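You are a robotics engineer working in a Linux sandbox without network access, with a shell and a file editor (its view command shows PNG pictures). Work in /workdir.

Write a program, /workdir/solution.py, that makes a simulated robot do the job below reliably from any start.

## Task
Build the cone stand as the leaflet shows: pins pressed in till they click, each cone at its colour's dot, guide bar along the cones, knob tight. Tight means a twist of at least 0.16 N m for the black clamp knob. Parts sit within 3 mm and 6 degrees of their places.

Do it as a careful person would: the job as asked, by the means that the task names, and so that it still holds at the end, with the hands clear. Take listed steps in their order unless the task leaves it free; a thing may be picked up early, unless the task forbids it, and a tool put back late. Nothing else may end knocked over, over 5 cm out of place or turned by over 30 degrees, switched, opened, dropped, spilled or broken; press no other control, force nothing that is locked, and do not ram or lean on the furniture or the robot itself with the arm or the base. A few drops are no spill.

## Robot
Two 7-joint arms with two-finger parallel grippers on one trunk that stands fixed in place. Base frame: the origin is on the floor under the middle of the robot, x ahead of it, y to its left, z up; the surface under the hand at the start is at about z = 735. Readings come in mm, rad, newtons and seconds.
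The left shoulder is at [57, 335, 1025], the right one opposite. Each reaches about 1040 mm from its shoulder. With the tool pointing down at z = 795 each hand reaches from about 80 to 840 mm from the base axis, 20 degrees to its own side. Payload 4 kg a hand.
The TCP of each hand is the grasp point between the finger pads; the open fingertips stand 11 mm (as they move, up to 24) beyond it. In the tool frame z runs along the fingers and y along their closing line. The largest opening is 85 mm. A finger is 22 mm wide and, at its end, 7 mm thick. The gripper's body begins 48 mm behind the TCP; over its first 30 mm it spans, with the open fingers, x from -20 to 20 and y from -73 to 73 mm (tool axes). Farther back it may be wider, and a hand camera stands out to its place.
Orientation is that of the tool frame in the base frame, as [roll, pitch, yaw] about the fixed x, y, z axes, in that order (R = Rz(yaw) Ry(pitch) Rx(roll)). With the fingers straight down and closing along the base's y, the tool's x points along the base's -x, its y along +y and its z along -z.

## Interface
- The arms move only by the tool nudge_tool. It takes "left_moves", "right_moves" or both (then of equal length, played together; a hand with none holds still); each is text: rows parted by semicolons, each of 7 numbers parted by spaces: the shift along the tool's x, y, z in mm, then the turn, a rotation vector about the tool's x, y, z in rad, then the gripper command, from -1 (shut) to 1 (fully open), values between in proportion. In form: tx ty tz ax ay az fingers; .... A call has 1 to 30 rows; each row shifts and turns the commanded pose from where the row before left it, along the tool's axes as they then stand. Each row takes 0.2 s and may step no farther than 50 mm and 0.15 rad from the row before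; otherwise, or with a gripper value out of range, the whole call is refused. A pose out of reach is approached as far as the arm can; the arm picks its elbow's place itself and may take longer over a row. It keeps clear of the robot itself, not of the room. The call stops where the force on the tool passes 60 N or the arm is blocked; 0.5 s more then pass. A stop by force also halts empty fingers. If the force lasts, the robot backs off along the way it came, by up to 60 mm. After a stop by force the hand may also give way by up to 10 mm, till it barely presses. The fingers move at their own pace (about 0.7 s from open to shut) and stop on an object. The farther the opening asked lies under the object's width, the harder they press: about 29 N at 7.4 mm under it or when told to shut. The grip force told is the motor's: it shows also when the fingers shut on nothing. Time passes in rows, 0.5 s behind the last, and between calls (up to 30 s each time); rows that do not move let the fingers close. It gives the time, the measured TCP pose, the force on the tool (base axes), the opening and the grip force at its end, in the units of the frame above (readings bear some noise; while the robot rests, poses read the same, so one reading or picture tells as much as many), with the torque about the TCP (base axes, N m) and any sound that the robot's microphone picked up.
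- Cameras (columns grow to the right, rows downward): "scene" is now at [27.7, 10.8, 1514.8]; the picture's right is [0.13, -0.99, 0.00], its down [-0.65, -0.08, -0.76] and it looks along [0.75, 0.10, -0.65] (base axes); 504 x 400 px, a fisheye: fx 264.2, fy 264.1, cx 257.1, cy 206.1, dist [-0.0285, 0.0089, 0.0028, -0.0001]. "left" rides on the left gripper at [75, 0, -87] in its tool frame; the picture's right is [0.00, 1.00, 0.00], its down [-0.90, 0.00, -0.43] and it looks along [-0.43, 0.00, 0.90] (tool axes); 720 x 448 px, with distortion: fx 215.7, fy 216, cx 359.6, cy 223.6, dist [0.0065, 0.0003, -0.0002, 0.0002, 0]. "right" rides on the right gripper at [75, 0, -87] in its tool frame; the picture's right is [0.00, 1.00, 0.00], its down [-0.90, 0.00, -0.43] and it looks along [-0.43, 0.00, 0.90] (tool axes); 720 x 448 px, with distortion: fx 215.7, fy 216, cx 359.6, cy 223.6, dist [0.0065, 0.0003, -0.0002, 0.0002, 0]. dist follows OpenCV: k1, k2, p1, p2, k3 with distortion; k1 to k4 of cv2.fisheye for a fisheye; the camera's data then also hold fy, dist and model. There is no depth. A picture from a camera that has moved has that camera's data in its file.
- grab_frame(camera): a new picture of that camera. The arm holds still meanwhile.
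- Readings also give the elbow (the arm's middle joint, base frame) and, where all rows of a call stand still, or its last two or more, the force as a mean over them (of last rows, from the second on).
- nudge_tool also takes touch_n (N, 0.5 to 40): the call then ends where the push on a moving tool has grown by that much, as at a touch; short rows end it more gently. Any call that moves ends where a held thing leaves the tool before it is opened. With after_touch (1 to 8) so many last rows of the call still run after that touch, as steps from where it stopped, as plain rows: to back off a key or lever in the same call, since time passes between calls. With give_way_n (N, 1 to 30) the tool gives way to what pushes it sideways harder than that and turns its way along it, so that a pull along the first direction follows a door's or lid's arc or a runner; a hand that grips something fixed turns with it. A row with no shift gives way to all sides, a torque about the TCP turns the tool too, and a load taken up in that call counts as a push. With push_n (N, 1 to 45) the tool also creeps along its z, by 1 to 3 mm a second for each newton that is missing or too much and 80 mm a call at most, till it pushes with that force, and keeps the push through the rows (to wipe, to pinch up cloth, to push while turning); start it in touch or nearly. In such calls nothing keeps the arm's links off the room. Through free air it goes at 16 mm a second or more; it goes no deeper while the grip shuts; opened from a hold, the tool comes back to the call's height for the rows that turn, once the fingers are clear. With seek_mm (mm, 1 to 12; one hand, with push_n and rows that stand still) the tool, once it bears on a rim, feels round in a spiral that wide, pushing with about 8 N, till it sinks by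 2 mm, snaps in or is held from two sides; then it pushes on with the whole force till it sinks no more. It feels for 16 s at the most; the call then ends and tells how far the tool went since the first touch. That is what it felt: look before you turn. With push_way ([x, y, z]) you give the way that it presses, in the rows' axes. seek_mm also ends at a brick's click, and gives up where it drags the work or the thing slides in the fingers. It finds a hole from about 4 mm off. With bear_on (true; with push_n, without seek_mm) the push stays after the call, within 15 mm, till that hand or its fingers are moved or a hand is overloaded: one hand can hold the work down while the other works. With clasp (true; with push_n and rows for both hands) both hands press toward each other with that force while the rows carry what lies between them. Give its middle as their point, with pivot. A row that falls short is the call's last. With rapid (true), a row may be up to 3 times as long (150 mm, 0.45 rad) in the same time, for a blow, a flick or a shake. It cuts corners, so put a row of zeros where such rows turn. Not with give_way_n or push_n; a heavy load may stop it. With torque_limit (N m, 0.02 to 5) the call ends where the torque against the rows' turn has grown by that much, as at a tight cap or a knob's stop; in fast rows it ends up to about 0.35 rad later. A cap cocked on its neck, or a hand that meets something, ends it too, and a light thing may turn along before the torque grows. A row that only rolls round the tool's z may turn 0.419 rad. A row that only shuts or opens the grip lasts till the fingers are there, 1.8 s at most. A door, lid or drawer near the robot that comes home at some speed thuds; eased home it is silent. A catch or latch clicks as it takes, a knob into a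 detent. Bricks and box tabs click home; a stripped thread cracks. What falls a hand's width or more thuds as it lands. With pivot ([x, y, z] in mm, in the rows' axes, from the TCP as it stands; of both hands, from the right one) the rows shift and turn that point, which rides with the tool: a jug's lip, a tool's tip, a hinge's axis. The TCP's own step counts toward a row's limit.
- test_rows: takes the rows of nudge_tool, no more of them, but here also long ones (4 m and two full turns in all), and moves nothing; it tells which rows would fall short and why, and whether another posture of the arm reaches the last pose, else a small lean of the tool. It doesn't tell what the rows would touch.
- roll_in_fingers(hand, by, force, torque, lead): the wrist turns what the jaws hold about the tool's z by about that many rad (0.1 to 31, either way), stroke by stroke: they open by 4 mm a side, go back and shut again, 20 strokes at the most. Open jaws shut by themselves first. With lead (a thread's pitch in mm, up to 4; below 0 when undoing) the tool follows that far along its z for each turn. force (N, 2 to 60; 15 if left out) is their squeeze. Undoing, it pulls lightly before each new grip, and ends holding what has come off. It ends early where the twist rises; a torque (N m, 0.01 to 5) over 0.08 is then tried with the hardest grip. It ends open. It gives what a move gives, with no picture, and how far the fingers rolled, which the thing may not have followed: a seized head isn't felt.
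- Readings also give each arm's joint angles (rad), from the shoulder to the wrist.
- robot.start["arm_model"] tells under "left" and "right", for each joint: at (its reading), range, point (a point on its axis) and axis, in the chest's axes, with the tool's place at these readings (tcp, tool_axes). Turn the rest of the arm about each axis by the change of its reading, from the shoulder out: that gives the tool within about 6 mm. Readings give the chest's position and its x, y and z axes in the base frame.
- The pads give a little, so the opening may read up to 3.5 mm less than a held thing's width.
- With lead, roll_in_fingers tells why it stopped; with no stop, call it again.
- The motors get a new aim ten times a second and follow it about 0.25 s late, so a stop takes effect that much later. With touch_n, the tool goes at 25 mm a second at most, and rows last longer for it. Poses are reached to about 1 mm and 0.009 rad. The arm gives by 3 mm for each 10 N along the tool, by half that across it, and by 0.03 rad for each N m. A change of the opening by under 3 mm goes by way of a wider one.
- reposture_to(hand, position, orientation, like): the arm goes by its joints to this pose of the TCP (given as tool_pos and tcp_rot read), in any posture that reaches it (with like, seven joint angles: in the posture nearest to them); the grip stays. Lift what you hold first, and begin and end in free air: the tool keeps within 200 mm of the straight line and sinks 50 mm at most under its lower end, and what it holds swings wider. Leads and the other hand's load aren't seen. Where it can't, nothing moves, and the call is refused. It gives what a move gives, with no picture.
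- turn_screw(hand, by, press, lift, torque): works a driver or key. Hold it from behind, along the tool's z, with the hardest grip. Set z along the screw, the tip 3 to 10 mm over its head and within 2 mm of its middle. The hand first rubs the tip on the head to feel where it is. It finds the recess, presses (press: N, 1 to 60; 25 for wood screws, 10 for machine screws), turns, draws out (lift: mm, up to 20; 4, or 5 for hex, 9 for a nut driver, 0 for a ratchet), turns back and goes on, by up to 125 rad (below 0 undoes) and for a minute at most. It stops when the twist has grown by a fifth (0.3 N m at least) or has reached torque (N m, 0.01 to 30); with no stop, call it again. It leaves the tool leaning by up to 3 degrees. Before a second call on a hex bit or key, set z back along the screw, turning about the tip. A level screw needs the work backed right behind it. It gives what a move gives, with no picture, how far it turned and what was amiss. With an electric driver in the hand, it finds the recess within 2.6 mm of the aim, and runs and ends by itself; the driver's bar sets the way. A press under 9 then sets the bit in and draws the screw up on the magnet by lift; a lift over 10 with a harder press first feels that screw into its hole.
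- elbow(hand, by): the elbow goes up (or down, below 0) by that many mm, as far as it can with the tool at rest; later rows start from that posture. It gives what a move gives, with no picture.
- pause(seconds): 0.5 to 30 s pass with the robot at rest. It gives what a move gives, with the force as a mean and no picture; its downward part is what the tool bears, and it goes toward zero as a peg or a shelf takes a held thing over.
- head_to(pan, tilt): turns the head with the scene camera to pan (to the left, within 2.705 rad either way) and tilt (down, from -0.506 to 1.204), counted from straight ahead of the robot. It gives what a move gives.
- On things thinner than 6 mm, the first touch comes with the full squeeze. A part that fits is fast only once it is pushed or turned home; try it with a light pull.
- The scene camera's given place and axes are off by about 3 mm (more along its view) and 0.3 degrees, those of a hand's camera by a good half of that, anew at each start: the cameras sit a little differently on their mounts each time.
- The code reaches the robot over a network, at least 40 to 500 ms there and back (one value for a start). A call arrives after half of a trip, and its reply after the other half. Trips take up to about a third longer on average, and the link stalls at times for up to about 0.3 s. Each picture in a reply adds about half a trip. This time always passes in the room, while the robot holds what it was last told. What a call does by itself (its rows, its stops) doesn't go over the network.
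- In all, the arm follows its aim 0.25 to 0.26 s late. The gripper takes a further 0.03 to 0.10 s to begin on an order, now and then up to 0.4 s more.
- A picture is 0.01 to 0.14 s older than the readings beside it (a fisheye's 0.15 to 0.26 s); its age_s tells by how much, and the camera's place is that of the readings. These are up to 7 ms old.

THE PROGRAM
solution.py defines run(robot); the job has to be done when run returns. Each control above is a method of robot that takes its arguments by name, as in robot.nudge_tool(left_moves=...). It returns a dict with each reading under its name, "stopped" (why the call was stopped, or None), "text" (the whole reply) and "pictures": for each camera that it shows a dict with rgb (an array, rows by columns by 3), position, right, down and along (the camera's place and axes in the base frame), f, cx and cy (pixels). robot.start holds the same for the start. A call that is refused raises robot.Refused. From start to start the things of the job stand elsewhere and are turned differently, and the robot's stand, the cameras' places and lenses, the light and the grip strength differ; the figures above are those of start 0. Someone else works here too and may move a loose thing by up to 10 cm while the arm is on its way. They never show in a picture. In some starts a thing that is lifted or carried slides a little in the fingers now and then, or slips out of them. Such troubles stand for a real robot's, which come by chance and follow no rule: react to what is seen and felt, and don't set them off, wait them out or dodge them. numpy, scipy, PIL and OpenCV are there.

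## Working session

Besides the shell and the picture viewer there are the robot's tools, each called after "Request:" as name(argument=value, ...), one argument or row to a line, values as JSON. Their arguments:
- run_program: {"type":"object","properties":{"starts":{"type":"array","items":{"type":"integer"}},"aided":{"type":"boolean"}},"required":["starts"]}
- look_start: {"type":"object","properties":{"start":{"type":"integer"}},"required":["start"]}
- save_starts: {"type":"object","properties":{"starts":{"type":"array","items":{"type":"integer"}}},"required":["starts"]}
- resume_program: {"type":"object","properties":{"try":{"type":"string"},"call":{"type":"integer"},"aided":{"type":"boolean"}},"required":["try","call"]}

Start 0 reads:
clock: 0.0
left_tool_pos: [487.0, 241.2, 1077.2]
left_tcp_rot: [-3.141, 0.0, -3.14]
left_force: [0.5, 0.9, -0.6]
left_wrist_torque: [-0.03, 0.01, 0.02]
left_width: 85.0
left_grasp_force: 0.0
left_joint angles: [-0.49, 0.539, -1.194, 1.374, 0.497, 1.553, 2.484]
left_elbow: [240.7, 438.0, 1389.8]
right_tool_pos: [427.9, -168.5, 1090.9]
right_tcp_rot: [-3.141, 0.0, -3.142]
right_force: [0.5, -0.2, 0.5]
right_wrist_torque: [-0.02, -0.02, 0.01]
right_width: 85.2
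right_grasp_force: 0.1
right_joint angles: [-0.164, 0.3, -0.791, 1.45, 0.213, 1.478, 2.519]
right_elbow: [177.0, -357.4, 1428.4]
chest position: [0.0, -0.1, 1024.9]
chest axes: [[1.0, 0.0004, 0.0], [-0.0004, 1.0, 0.0], [0.0, 0.0, 1.0]]
head pan, tilt: [0.127, 0.714]
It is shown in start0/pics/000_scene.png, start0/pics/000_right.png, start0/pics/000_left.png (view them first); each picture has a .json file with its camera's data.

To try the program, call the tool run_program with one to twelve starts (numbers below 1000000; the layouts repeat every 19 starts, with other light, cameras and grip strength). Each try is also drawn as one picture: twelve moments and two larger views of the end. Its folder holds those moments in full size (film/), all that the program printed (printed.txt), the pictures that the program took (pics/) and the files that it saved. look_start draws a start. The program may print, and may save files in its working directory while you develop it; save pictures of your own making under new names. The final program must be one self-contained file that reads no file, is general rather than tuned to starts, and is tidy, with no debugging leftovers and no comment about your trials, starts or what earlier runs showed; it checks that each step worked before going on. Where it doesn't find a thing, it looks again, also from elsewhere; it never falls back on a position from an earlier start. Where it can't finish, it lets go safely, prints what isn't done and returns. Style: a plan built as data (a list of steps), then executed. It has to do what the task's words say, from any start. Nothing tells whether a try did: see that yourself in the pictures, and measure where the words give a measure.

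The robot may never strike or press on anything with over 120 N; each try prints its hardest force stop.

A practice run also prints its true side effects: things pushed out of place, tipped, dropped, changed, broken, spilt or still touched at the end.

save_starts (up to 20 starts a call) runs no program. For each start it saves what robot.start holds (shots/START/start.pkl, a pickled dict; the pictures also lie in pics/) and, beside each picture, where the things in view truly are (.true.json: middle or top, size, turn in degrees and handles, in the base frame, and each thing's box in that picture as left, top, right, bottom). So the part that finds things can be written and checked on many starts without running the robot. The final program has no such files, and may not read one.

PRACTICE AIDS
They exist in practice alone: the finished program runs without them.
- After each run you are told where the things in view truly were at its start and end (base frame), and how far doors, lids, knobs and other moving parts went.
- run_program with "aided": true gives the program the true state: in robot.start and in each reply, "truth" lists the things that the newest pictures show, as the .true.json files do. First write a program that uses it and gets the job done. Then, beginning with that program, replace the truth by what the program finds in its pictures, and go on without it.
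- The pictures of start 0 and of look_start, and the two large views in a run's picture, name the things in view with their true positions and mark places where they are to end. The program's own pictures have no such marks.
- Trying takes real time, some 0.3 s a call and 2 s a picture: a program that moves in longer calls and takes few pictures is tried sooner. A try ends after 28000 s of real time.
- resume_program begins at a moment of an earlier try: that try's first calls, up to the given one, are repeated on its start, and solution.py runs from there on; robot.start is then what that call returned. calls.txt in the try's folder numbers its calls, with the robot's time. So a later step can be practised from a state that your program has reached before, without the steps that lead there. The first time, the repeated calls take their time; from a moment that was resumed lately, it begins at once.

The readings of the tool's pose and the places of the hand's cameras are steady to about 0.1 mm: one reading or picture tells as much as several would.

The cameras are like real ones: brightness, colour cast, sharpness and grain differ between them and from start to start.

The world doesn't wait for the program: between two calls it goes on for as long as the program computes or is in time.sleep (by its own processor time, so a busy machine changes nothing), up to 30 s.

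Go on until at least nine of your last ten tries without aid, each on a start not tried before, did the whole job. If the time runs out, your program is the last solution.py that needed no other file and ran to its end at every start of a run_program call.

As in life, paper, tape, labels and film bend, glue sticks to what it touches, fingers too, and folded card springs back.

```bash
cd /workdir; ls -laR . | head -50; for f in start0/pics/*.json; do echo $f; cat $f; echo; done; nproc; free -g; python3 -V; pip list 2>/dev/null | head -60
```

```text
.:
total 16
drwxr-xr-x  4 agent agent 4096 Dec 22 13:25 .
drwxr-xr-x 22 root  root  4096 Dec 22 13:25 ..
drwxr-xr-x  2 agent agent 4096 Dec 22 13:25 pics
drwxr-xr-x  3 agent agent 4096 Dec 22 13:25 start0

./pics:
total 8
drwxr-xr-x 2 agent agent 4096 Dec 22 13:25 .
drwxr-xr-x 4 agent agent 4096 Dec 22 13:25 ..

./start0:
total 12
drwxr-xr-x 3 agent agent 4096 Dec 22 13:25 .
drwxr-xr-x 4 agent agent 4096 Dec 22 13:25 ..
drwxr-xr-x 2 agent agent 4096 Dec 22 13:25 pics

./start0/pics:
total 1112
drwxr-xr-x 2 agent agent   4096 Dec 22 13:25 .
drwxr-xr-x 3 agent agent   4096 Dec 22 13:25 ..
-rw-r--r-- 1 agent agent    272 Jan  1  1970 000_left.json
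-rw-r--r-- 1 agent agent 396603 Jan  1  1970 000_left.png
-rw-r--r-- 1 agent agent    272 Jan  1  1970 000_right.json
-rw-r--r-- 1 agent agent 423258 Jan  1  1970 000_right.png
-rw-r--r-- 1 agent agent    270 Jan  1  1970 000_scene.json
-rw-r--r-- 1 agent agent 294304 Jan  1  1970 000_scene.png
start0/pics/000_left.json
{"position": [411.7, 241.1, 1163.7], "right": [-0.0029, 1.0, -0.0006], "down": [0.9027, 0.0029, 0.4304], "along": [0.4304, 0.0007, -0.9027], "f": 215.7, "cx": 359.6, "cy": 223.6, "fy": 216.0, "dist": [0.0065, 0.0003, -0.0002, 0.0002, 0], "model": "radial", "age_s": 0.032}
start0/pics/000_right.json
{"position": [351.6, -168.3, 1178.7], "right": [-0.0027, 1.0, -0.0002], "down": [0.9027, 0.0025, 0.4303], "along": [0.4303, 0.001, -0.9027], "f": 215.7, "cx": 359.6, "cy": 223.6, "fy": 216.0, "dist": [0.0065, 0.0003, -0.0002, 0.0002, 0], "model": "radial", "age_s": 0.052}
start0/pics/000_scene.json
{"position": [27.7, 10.8, 1514.8], "right": [0.1281, -0.9918, 0.0], "down": [-0.6492, -0.0839, -0.756], "along": [0.7498, 0.0969, -0.6546], "f": 264.2, "cx": 257.1, "cy": 206.1, "fy": 264.1, "dist": [-0.0285, 0.0089, 0.0028, -0.0001], "model": "fisheye", "age_s": 0.186}
2
               total        used        free      shared  buff/cache   available
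Mem:               3           0           3           0           0           3
Swap:              0           0           0
Python 3.13.15
```

View /workdir/start0/pics/000_scene.png

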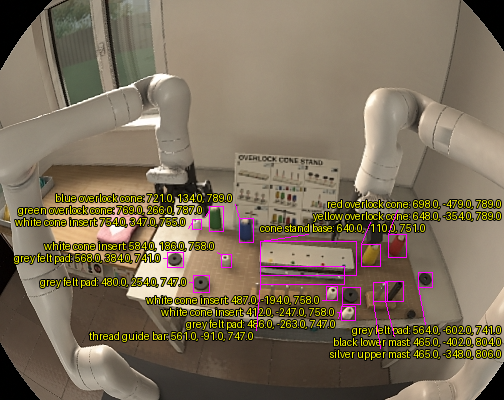

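View /workdir/start0/pics/000_right.png

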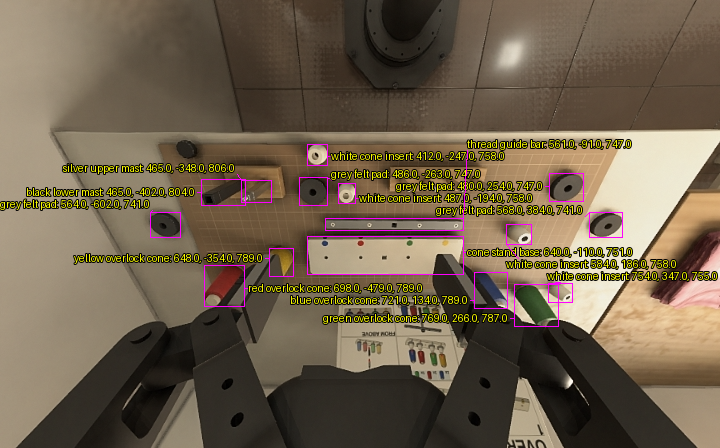

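View /workdir/start0/pics/000_left.png

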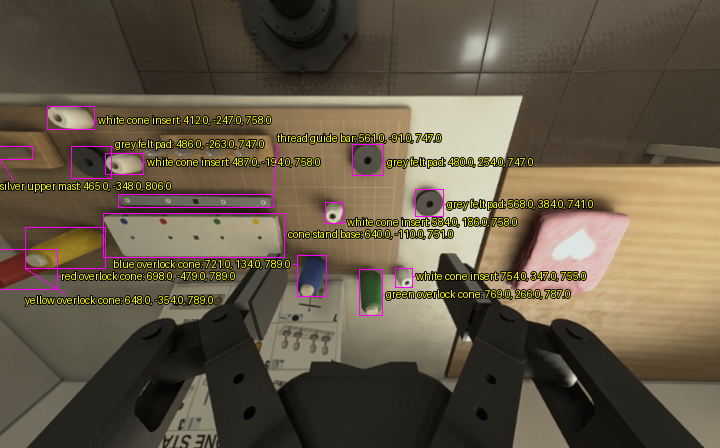

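Request:
save_starts(
  starts=[0,1,2,3,4,5,6,7,8,9,10,11,12,13,14,15,16,17,18],
)

```text
shots/0: start.pkl, pics/000_scene.true.json, pics/000_right.true.json, pics/000_left.true.json
shots/1: start.pkl, pics/000_scene.true.json, pics/000_right.true.json, pics/000_left.true.json
shots/2: start.pkl, pics/000_scene.true.json, pics/000_right.true.json, pics/000_left.true.json
shots/3: start.pkl, pics/000_scene.true.json, pics/000_right.true.json, pics/000_left.true.json
shots/4: start.pkl, pics/000_scene.true.json, pics/000_right.true.json, pics/000_left.true.json
shots/5: start.pkl, pics/000_scene.true.json, pics/000_right.true.json, pics/000_left.true.json
shots/6: start.pkl, pics/000_scene.true.json, pics/000_right.true.json, pics/000_left.true.json
shots/7: start.pkl, pics/000_scene.true.json, pics/000_right.true.json, pics/000_left.true.json
shots/8: start.pkl, pics/000_scene.true.json, pics/000_right.true.json, pics/000_left.true.json
shots/9: start.pkl, pics/000_scene.true.json, pics/000_right.true.json, pics/000_left.true.json
shots/10: start.pkl, pics/000_scene.true.json, pics/000_right.true.json, pics/000_left.true.json
shots/11: start.pkl, pics/000_scene.true.json, pics/000_right.true.json, pics/000_left.true.json
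shots/12: start.pkl, pics/000_scene.true.json, pics/000_right.true.json, pics/000_left.true.json
shots/13: start.pkl, pics/000_scene.true.json, pics/000_right.true.json, pics/000_left.true.json
shots/14: start.pkl, pics/000_scene.true.json, pics/000_right.true.json, pics/000_left.true.json
shots/15: start.pkl, pics/000_scene.true.json, pics/000_right.true.json, pics/000_left.true.json
shots/16: start.pkl, pics/000_scene.true.json, pics/000_right.true.json, pics/000_left.true.json
shots/17: start.pkl, pics/000_scene.true.json, pics/000_right.true.json, pics/000_left.true.json
shots/18: start.pkl, pics/000_scene.true.json, pics/000_right.true.json, pics/000_left.true.json
```

Request:
look_start(
  start=1,
)

```text
clock: 0.0
left_tool_pos: [515.8, 259.9, 1040.9]
left_tcp_rot: [-3.142, 0.0, 3.141]
left_force: [-0.4, 0.5, 0.3]
left_wrist_torque: [0.02, 0.02, 0.02]
left_width: 85.3
left_grasp_force: 0.1
left_joint angles: [-0.344, 0.489, -0.805, 1.389, 0.349, 1.41, 2.686]
left_elbow: [239.9, 402.6, 1400.2]
right_tool_pos: [483.0, -249.4, 1050.2]
right_tcp_rot: [3.141, 0.0, -3.142]
right_force: [-1.2, 1.2, -0.8]
right_wrist_torque: [-0.02, 0.01, 0.01]
right_width: 85.5
right_grasp_force: 0.1
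right_joint angles: [-0.559, 0.59, -1.283, 1.464, 0.565, 1.501, 2.428]
right_elbow: [251.3, -459.3, 1379.1]
chest position: [-0.0, 0.1, 1024.8]
chest axes: [[1.0, 0.0004, 0.0], [-0.0004, 1.0, 0.0], [0.0, 0.0, 1.0]]
head pan, tilt: [0.143, 1.201]
pictures: runs/002_start1/pics/000_scene.png, runs/002_start1/pics/000_right.png, runs/002_start1/pics/000_left.png
```

```bash
cd /workdir; ls shots/0/pics; cat shots/0/pics/000_scene.true.json; echo; cat shots/0/pics/000_right.true.json; python3 -c "
import pickle
s=pickle.load(open('shots/0/start.pkl','rb'))
for k,v in s.items():
    if k=='pictures':
        for c,p in v.items(): print(c,{a:(b if a!='rgb' else b.shape) for a,b in p.items()})
    else: print(k,repr(v))
import cv2,scipy,numpy,PIL
print(cv2.__version__,scipy.__version__,numpy.__version__)
"; python3 -c "import matplotlib"; python3 -c "import torch"; python3 -c "import sklearn"; which gcc g++ cc
```

```text
000_left.json
000_left.png
000_left.true.json
000_right.json
000_right.png
000_right.true.json
000_scene.json
000_scene.png
000_scene.true.json
{"time_s": 0.0, "things": [{"name": "cone stand base", "centre": [640.0, -110.0, 751.0], "size": [350.0, 96.0, 20.0], "yaw": -90.0, "tilt": 0, "foot_top_z": [741.0, 761.0], "box": [260, 241, 356, 275]}, {"name": "grey felt pad", "centre": [480.0, 254.0, 747.0], "size": [56.0, 56.0, 12.0], "yaw": -54.0, "tilt": 0, "foot_top_z": [741.0, 753.0], "box": [193, 275, 209, 292]}, {"name": "white cone insert", "centre": [487.0, -194.0, 758.0], "size": [35.0, 35.0, 34.0], "yaw": 6.0, "tilt": 0, "foot_top_z": [741.0, 775.0], "box": [326, 286, 337, 300]}, {"name": "yellow overlock cone", "centre": [648.0, -354.0, 789.0], "size": [55.0, 55.0, 96.0], "yaw": 112.0, "tilt": 0, "foot_top_z": [741.0, 837.0], "box": [361, 244, 380, 266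]}, {"name": "grey felt pad", "centre": [568.0, 384.0, 741.0], "size": [56.0, 56.0, 12.0], "yaw": -3.0, "tilt": 0, "foot_top_z": [735.0, 747.0], "box": [167, 252, 183, 267]}, {"name": "white cone insert", "centre": [412.0, -247.0, 758.0], "size": [35.0, 35.0, 34.0], "yaw": -132.0, "tilt": 0, "foot_top_z": [741.0, 775.0], "box": [341, 306, 355, 320]}, {"name": "green overlock cone", "centre": [769.0, 266.0, 787.0], "size": [55.0, 55.0, 96.0], "yaw": 123.0, "tilt": 12, "foot_top_z": [732.0, 842.0], "box": [209, 206, 223, 231]}, {"name": "grey felt pad", "centre": [486.0, -263.0, 747.0], "size": [56.0, 56.0, 12.0], "yaw": -153.0, "tilt": 0, "foot_top_z": [741.0, 753.0], "box": [342, 287, 360, 304]}, {"name": "white cone insert", "centre": [584.0, 186.0, 758.0], "size": [35.0, 35.0, 34.0], "yaw": -156.0, "tilt": 0, "foot_top_z": [741.0, 775.0], "box": [221, 254, 231, 267]}, {"name": "red overlock cone", "centre": [698.0, -479.0, 789.0], "size": [55.0, 55.0, 96.0], "yaw": -37.0, "tilt": 0, "foot_top_z": [741.0, 837.0], "box": [388, 234, 406, 257]}, {"name": "grey felt pad", "centre": [564.0, -602.0, 741.0], "size": [56.0, 56.0, 12.0], "yaw": 140.0, "tilt": 0, "foot_top_z": [735.0, 747.0], "box": [418, 272, 432, 287]}, {"name": "white cone insert", "centre": [754.0, 347.0, 755.0], "size": [35.0, 35.0, 34.0], "yaw": 31.0, "tilt": 11, "foot_top_z": [734.0, 776.0], "box": [192, 219, 201, 229]}, {"name": "blue overlock cone", "centre": [721.0, 134.0, 789.0], "size": [55.0, 55.0, 96.0], "yaw": 80.0, "tilt": 0, "foot_top_z": [741.0, 837.0], "box": [239, 218, 253, 242]}, {"name": "black lower mast", "centre": [465.0, -402.0, 804.0], "size": [18.0, 18.0, 108.0], "yaw": -90.0, "tilt": 0, "foot_top_z": [750.0, 858.0], "box": [385, 281, 403, 301]}, {"name": "silver upper mast", "centre":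 [465.0, -348.0, 806.0], "size": [14.0, 14.0, 112.0], "yaw": -90.0, "tilt": 0, "foot_top_z": [750.0, 862.0], "box": [373, 282, 387, 301]}, {"name": "thread guide bar", "centre": [561.0, -91.0, 747.0], "size": [300.0, 20.0, 12.0], "yaw": -91.0, "tilt": 0, "foot_top_z": [741.0, 753.0], "box": [260, 266, 344, 284]}]}
{"time_s": 0.0, "things": [{"name": "cone stand base", "centre": [640.0, -110.0, 751.0], "size": [350.0, 96.0, 20.0], "yaw": -90.0, "tilt": 0, "foot_top_z": [741.0, 761.0], "box": [307, 236, 463, 274]}, {"name": "grey felt pad", "centre": [480.0, 254.0, 747.0], "size": [56.0, 56.0, 12.0], "yaw": -54.0, "tilt": 0, "foot_top_z": [741.0, 753.0], "box": [549, 173, 583, 201]}, {"name": "white cone insert", "centre": [487.0, -194.0, 758.0], "size": [35.0, 35.0, 34.0], "yaw": 6.0, "tilt": 0, "foot_top_z": [741.0, 775.0], "box": [338, 183, 355, 203]}, {"name": "yellow overlock cone", "centre": [648.0, -354.0, 789.0], "size": [55.0, 55.0, 96.0], "yaw": 112.0, "tilt": 0, "foot_top_z": [741.0, 837.0], "box": [269, 248, 293, 276]}, {"name": "grey felt pad", "centre": [568.0, 384.0, 741.0], "size": [56.0, 56.0, 12.0], "yaw": -3.0, "tilt": 0, "foot_top_z": [735.0, 747.0], "box": [589, 212, 622, 237]}, {"name": "white cone insert", "centre": [412.0, -247.0, 758.0], "size": [35.0, 35.0, 34.0], "yaw": -132.0, "tilt": 0, "foot_top_z": [741.0, 775.0], "box": [307, 144, 327, 165]}, {"name": "green overlock cone", "centre": [769.0, 266.0, 787.0], "size": [55.0, 55.0, 96.0], "yaw": 123.0, "tilt": 12, "foot_top_z": [732.0, 842.0], "box": [514, 284, 558, 326]}, {"name": "grey felt pad", "centre": [486.0, -263.0, 747.0], "size": [56.0, 56.0, 12.0], "yaw": -153.0, "tilt": 0, "foot_top_z": [741.0, 753.0], "box": [299, 177, 327, 205]}, {"name": "white cone insert", "centre": [584.0, 186.0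, 758.0], "size": [35.0, 35.0, 34.0], "yaw": -156.0, "tilt": 0, "foot_top_z": [741.0, 775.0], "box": [506, 224, 531, 244]}, {"name": "red overlock cone", "centre": [698.0, -479.0, 789.0], "size": [55.0, 55.0, 96.0], "yaw": -37.0, "tilt": 0, "foot_top_z": [741.0, 837.0], "box": [204, 265, 244, 306]}, {"name": "grey felt pad", "centre": [564.0, -602.0, 741.0], "size": [56.0, 56.0, 12.0], "yaw": 140.0, "tilt": 0, "foot_top_z": [735.0, 747.0], "box": [150, 212, 180, 237]}, {"name": "white cone insert", "centre": [754.0, 347.0, 755.0], "size": [35.0, 35.0, 34.0], "yaw": 31.0, "tilt": 11, "foot_top_z": [734.0, 776.0], "box": [548, 283, 572, 302]}, {"name": "blue overlock cone", "centre": [721.0, 134.0, 789.0], "size": [55.0, 55.0, 96.0], "yaw": 80.0, "tilt": 0, "foot_top_z": [741.0, 837.0], "box": [474, 272, 507, 308]}, {"name": "black lower mast", "centre": [465.0, -402.0, 804.0], "size": [18.0, 18.0, 108.0], "yaw": -90.0, "tilt": 0, "foot_top_z": [750.0, 858.0], "box": [201, 179, 245, 205]}, {"name": "silver upper mast", "centre": [465.0, -348.0, 806.0], "size": [14.0, 14.0, 112.0], "yaw": -90.0, "tilt": 0, "foot_top_z": [750.0, 862.0], "box": [241, 180, 271, 202]}, {"name": "thread guide bar", "centre": [561.0, -91.0, 747.0], "size": [300.0, 20.0, 12.0], "yaw": -91.0, "tilt": 0, "foot_top_z": [741.0, 753.0], "box": [325, 218, 463, 230]}]}stopped None
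text 'clock: 0.0\nleft_tool_pos: [487.0, 241.2, 1077.2]\nleft_tcp_rot: [-3.141, 0.0, -3.14]\nleft_force: [0.5, 0.9, -0.6]\nleft_wrist_torque: [-0.03, 0.01, 0.02]\nleft_width: 85.0\nleft_grasp_force: 0.0\nleft_joint angles: [-0.49, 0.539, -1.194, 1.374, 0.497, 1.553, 2.484]\nleft_elbow: [240.7, 438.0, 1389.8]\nright_tool_pos: [427.9, -168.5, 1090.9]\nright_tcp_rot: [-3.141, 0.0, -3.142]\nright_force: [0.5, -0.2, 0.5]\nright_wrist_torque: [-0.02, -0.02, 0.01]\nright_width: 85.2\nright_grasp_force: 0.1\nright_joint angles: [-0.164, 0.3, -0.791, 1.45, 0.213, 1.478, 2.519]\nright_elbow: [177.0, -357.4, 1428.4]\nchest position: [0.0, -0.1, 1024.9]\nchest axes: [[1.0, 0.0004, 0.0], [-0.0004, 1.0, 0.0], [0.0, 0.0, 1.0]]\nhead pan, tilt: [0.127, 0.714]'
clock 0.0
left_tool_pos [487.0, 241.2, 1077.2]
left_tcp_rot [-3.141, 0.0, -3.14]
left_force [0.5, 0.9, -0.6]
left_wrist_torque [-0.03, 0.01, 0.02]
left_width 85.0
left_grasp_force 0.0
left_joint angles [-0.49, 0.539, -1.194, 1.374, 0.497, 1.553, 2.484]
left_elbow [240.7, 438.0, 1389.8]
right_tool_pos [427.9, -168.5, 1090.9]
right_tcp_rot [-3.141, 0.0, -3.142]
right_force [0.5, -0.2, 0.5]
right_wrist_torque [-0.02, -0.02, 0.01]
right_width 85.2
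right_grasp_force 0.1
right_joint angles [-0.164, 0.3, -0.791, 1.45, 0.213, 1.478, 2.519]
right_elbow [177.0, -357.4, 1428.4]
chest position [0.0, -0.1, 1024.9]
chest axes [[1.0, 0.0004, 0.0], [-0.0004, 1.0, 0.0], [0.0, 0.0, 1.0]]
head pan, tilt [0.127, 0.714]
scene {'position': array([  27.7,   10.8, 1514.8]), 'right': array([ 0.1281, -0.9918,  0.    ]), 'down': array([-0.6492, -0.0839, -0.756 ]), 'along': array([ 0.7498,  0.0969, -0.6546]), 'f': 264.2, 'cx': 257.1, 'cy': 206.1, 'fy': 264.1, 'dist': array([-0.0285,  0.0089,  0.0028, -0.0001]), 'model': 'fisheye', 'age_s': 0.186, 'rgb': (400, 504, 3)}
right {'position': array([ 351.6, -168.3, 1178.7]), 'right': array([-2.7e-03,  1.0e+00, -2.0e-04]), 'down': array([0.9027, 0.0025, 0.4303]), 'along': array([ 0.4303,  0.001 , -0.9027]), 'f': 215.7, 'cx': 359.6, 'cy': 223.6, 'fy': 216.0, 'dist': array([ 0.0065,  0.0003, -0.0002,  0.0002,  0.    ]), 'model': 'radial', 'age_s': 0.052, 'rgb': (448, 720, 3)}
left {'position': array([ 411.7,  241.1, 1163.7]), 'right': array([-2.9e-03,  1.0e+00, -6.0e-04]), 'down': array([0.9027, 0.0029, 0.4304]), 'along': array([ 4.304e-01,  7.000e-04, -9.027e-01]), 'f': 215.7, 'cx': 359.6, 'cy': 223.6, 'fy': 216.0, 'dist': array([ 0.0065,  0.0003, -0.0002,  0.0002,  0.    ]), 'model': 'radial', 'age_s': 0.032, 'rgb': (448, 720, 3)}
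arm_model {'left': {'at': [-0.49061, 0.53948, -1.19381, 1.37305, 0.49829, 1.55369, 2.48395], 'range': [[-3.05433, 3.05433], [-2.19911, 2.19911], [-3.05433, 3.05433], [0.03491, 2.53073], [-3.05433, 3.05433], [-2.04204, 2.04204], [-3.05433, 3.05433]], 'point': [[60.0, 330.0, -128.4], [57.5, 334.7, 0.0], [149.8, 391.3, 180.5], [241.7, 437.7, 364.0], [403.4, 306.0, 363.6], [487.1, 241.2, 361.8], [487.1, 241.0, 194.4]], 'axis': [[0.0, 0.0, -1.0], [-0.4712, 0.8821, 0.0], [0.4531, 0.242, 0.858], [0.5302, 0.7006, -0.4776], [0.7918, -0.6106, -0.0168], [0.6107, 0.7919, 0.0003], [0.0004, 0.0, -1.0]], 'slides': [False, False, False, False, False, False, False], 'tcp': [487.2, 241.0, 52.3], 'tool_axes': [[-1.0, -0.0007, -0.0004], [-0.0007, 1.0, 0.0], [0.0004, 0.0, -1.0]]}, 'right': {'at': [-0.16441, 0.29985, -0.79011, 1.45124, 0.21241, 1.4776, 2.51903], 'range': [[-3.05433, 3.05433], [-2.19911, 2.19911], [-3.05433, 3.05433], [0.03491, 2.53073], [-3.05433, 3.05433], [-2.04204, 2.04204], [-3.05433, 3.05433]], 'point': [[60.0, -330.0, -128.4], [59.1, -335.3, 0.0], [119.4, -351.8, 201.0], [177.2, -356.8, 403.3], [342.2, -230.6, 385.4], [427.8, -168.9, 375.6], [427.8, -168.7, 208.1]], 'axis': [[0.0, 0.0, 1.0], [0.1637, 0.9865, 0.0], [-0.2914, 0.0483, -0.9554], [-0.5544, 0.8054, 0.2099], [-0.8088, -0.5808, 0.0924], [-0.5833, 0.8123, 0.0], [-0.0005, -0.0004, 1.0]], 'slides': [False, False, False, False, False, False, False], 'tcp': [427.8, -168.7, 66.1], 'tool_axes': [[-1.0, -0.0003, -0.0005], [-0.0003, 1.0, 0.0004], [0.0005, 0.0004, -1.0]]}}
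4.12.0 1.16.1 2.3.5Traceback (most recent call last):
  File "<string>", line 1, in <module>
    import matplotlib
ModuleNotFoundError: No module named 'matplotlib'
Traceback (most recent call last):
  File "<string>", line 1, in <module>
    import torch
ModuleNotFoundError: No module named 'torch'
Traceback (most recent call last):
  File "<string>", line 1, in <module>
    import sklearn
ModuleNotFoundError: No module named 'sklearn'
which: no gcc in (/usr/local/sbin:/usr/local/bin:/usr/sbin:/usr/bin:/sbin:/bin)
which: no g++ in (/usr/local/sbin:/usr/local/bin:/usr/sbin:/usr/bin:/sbin:/bin)
which: no cc in (/usr/local/sbin:/usr/local/bin:/usr/sbin:/usr/bin:/sbin:/bin)
```

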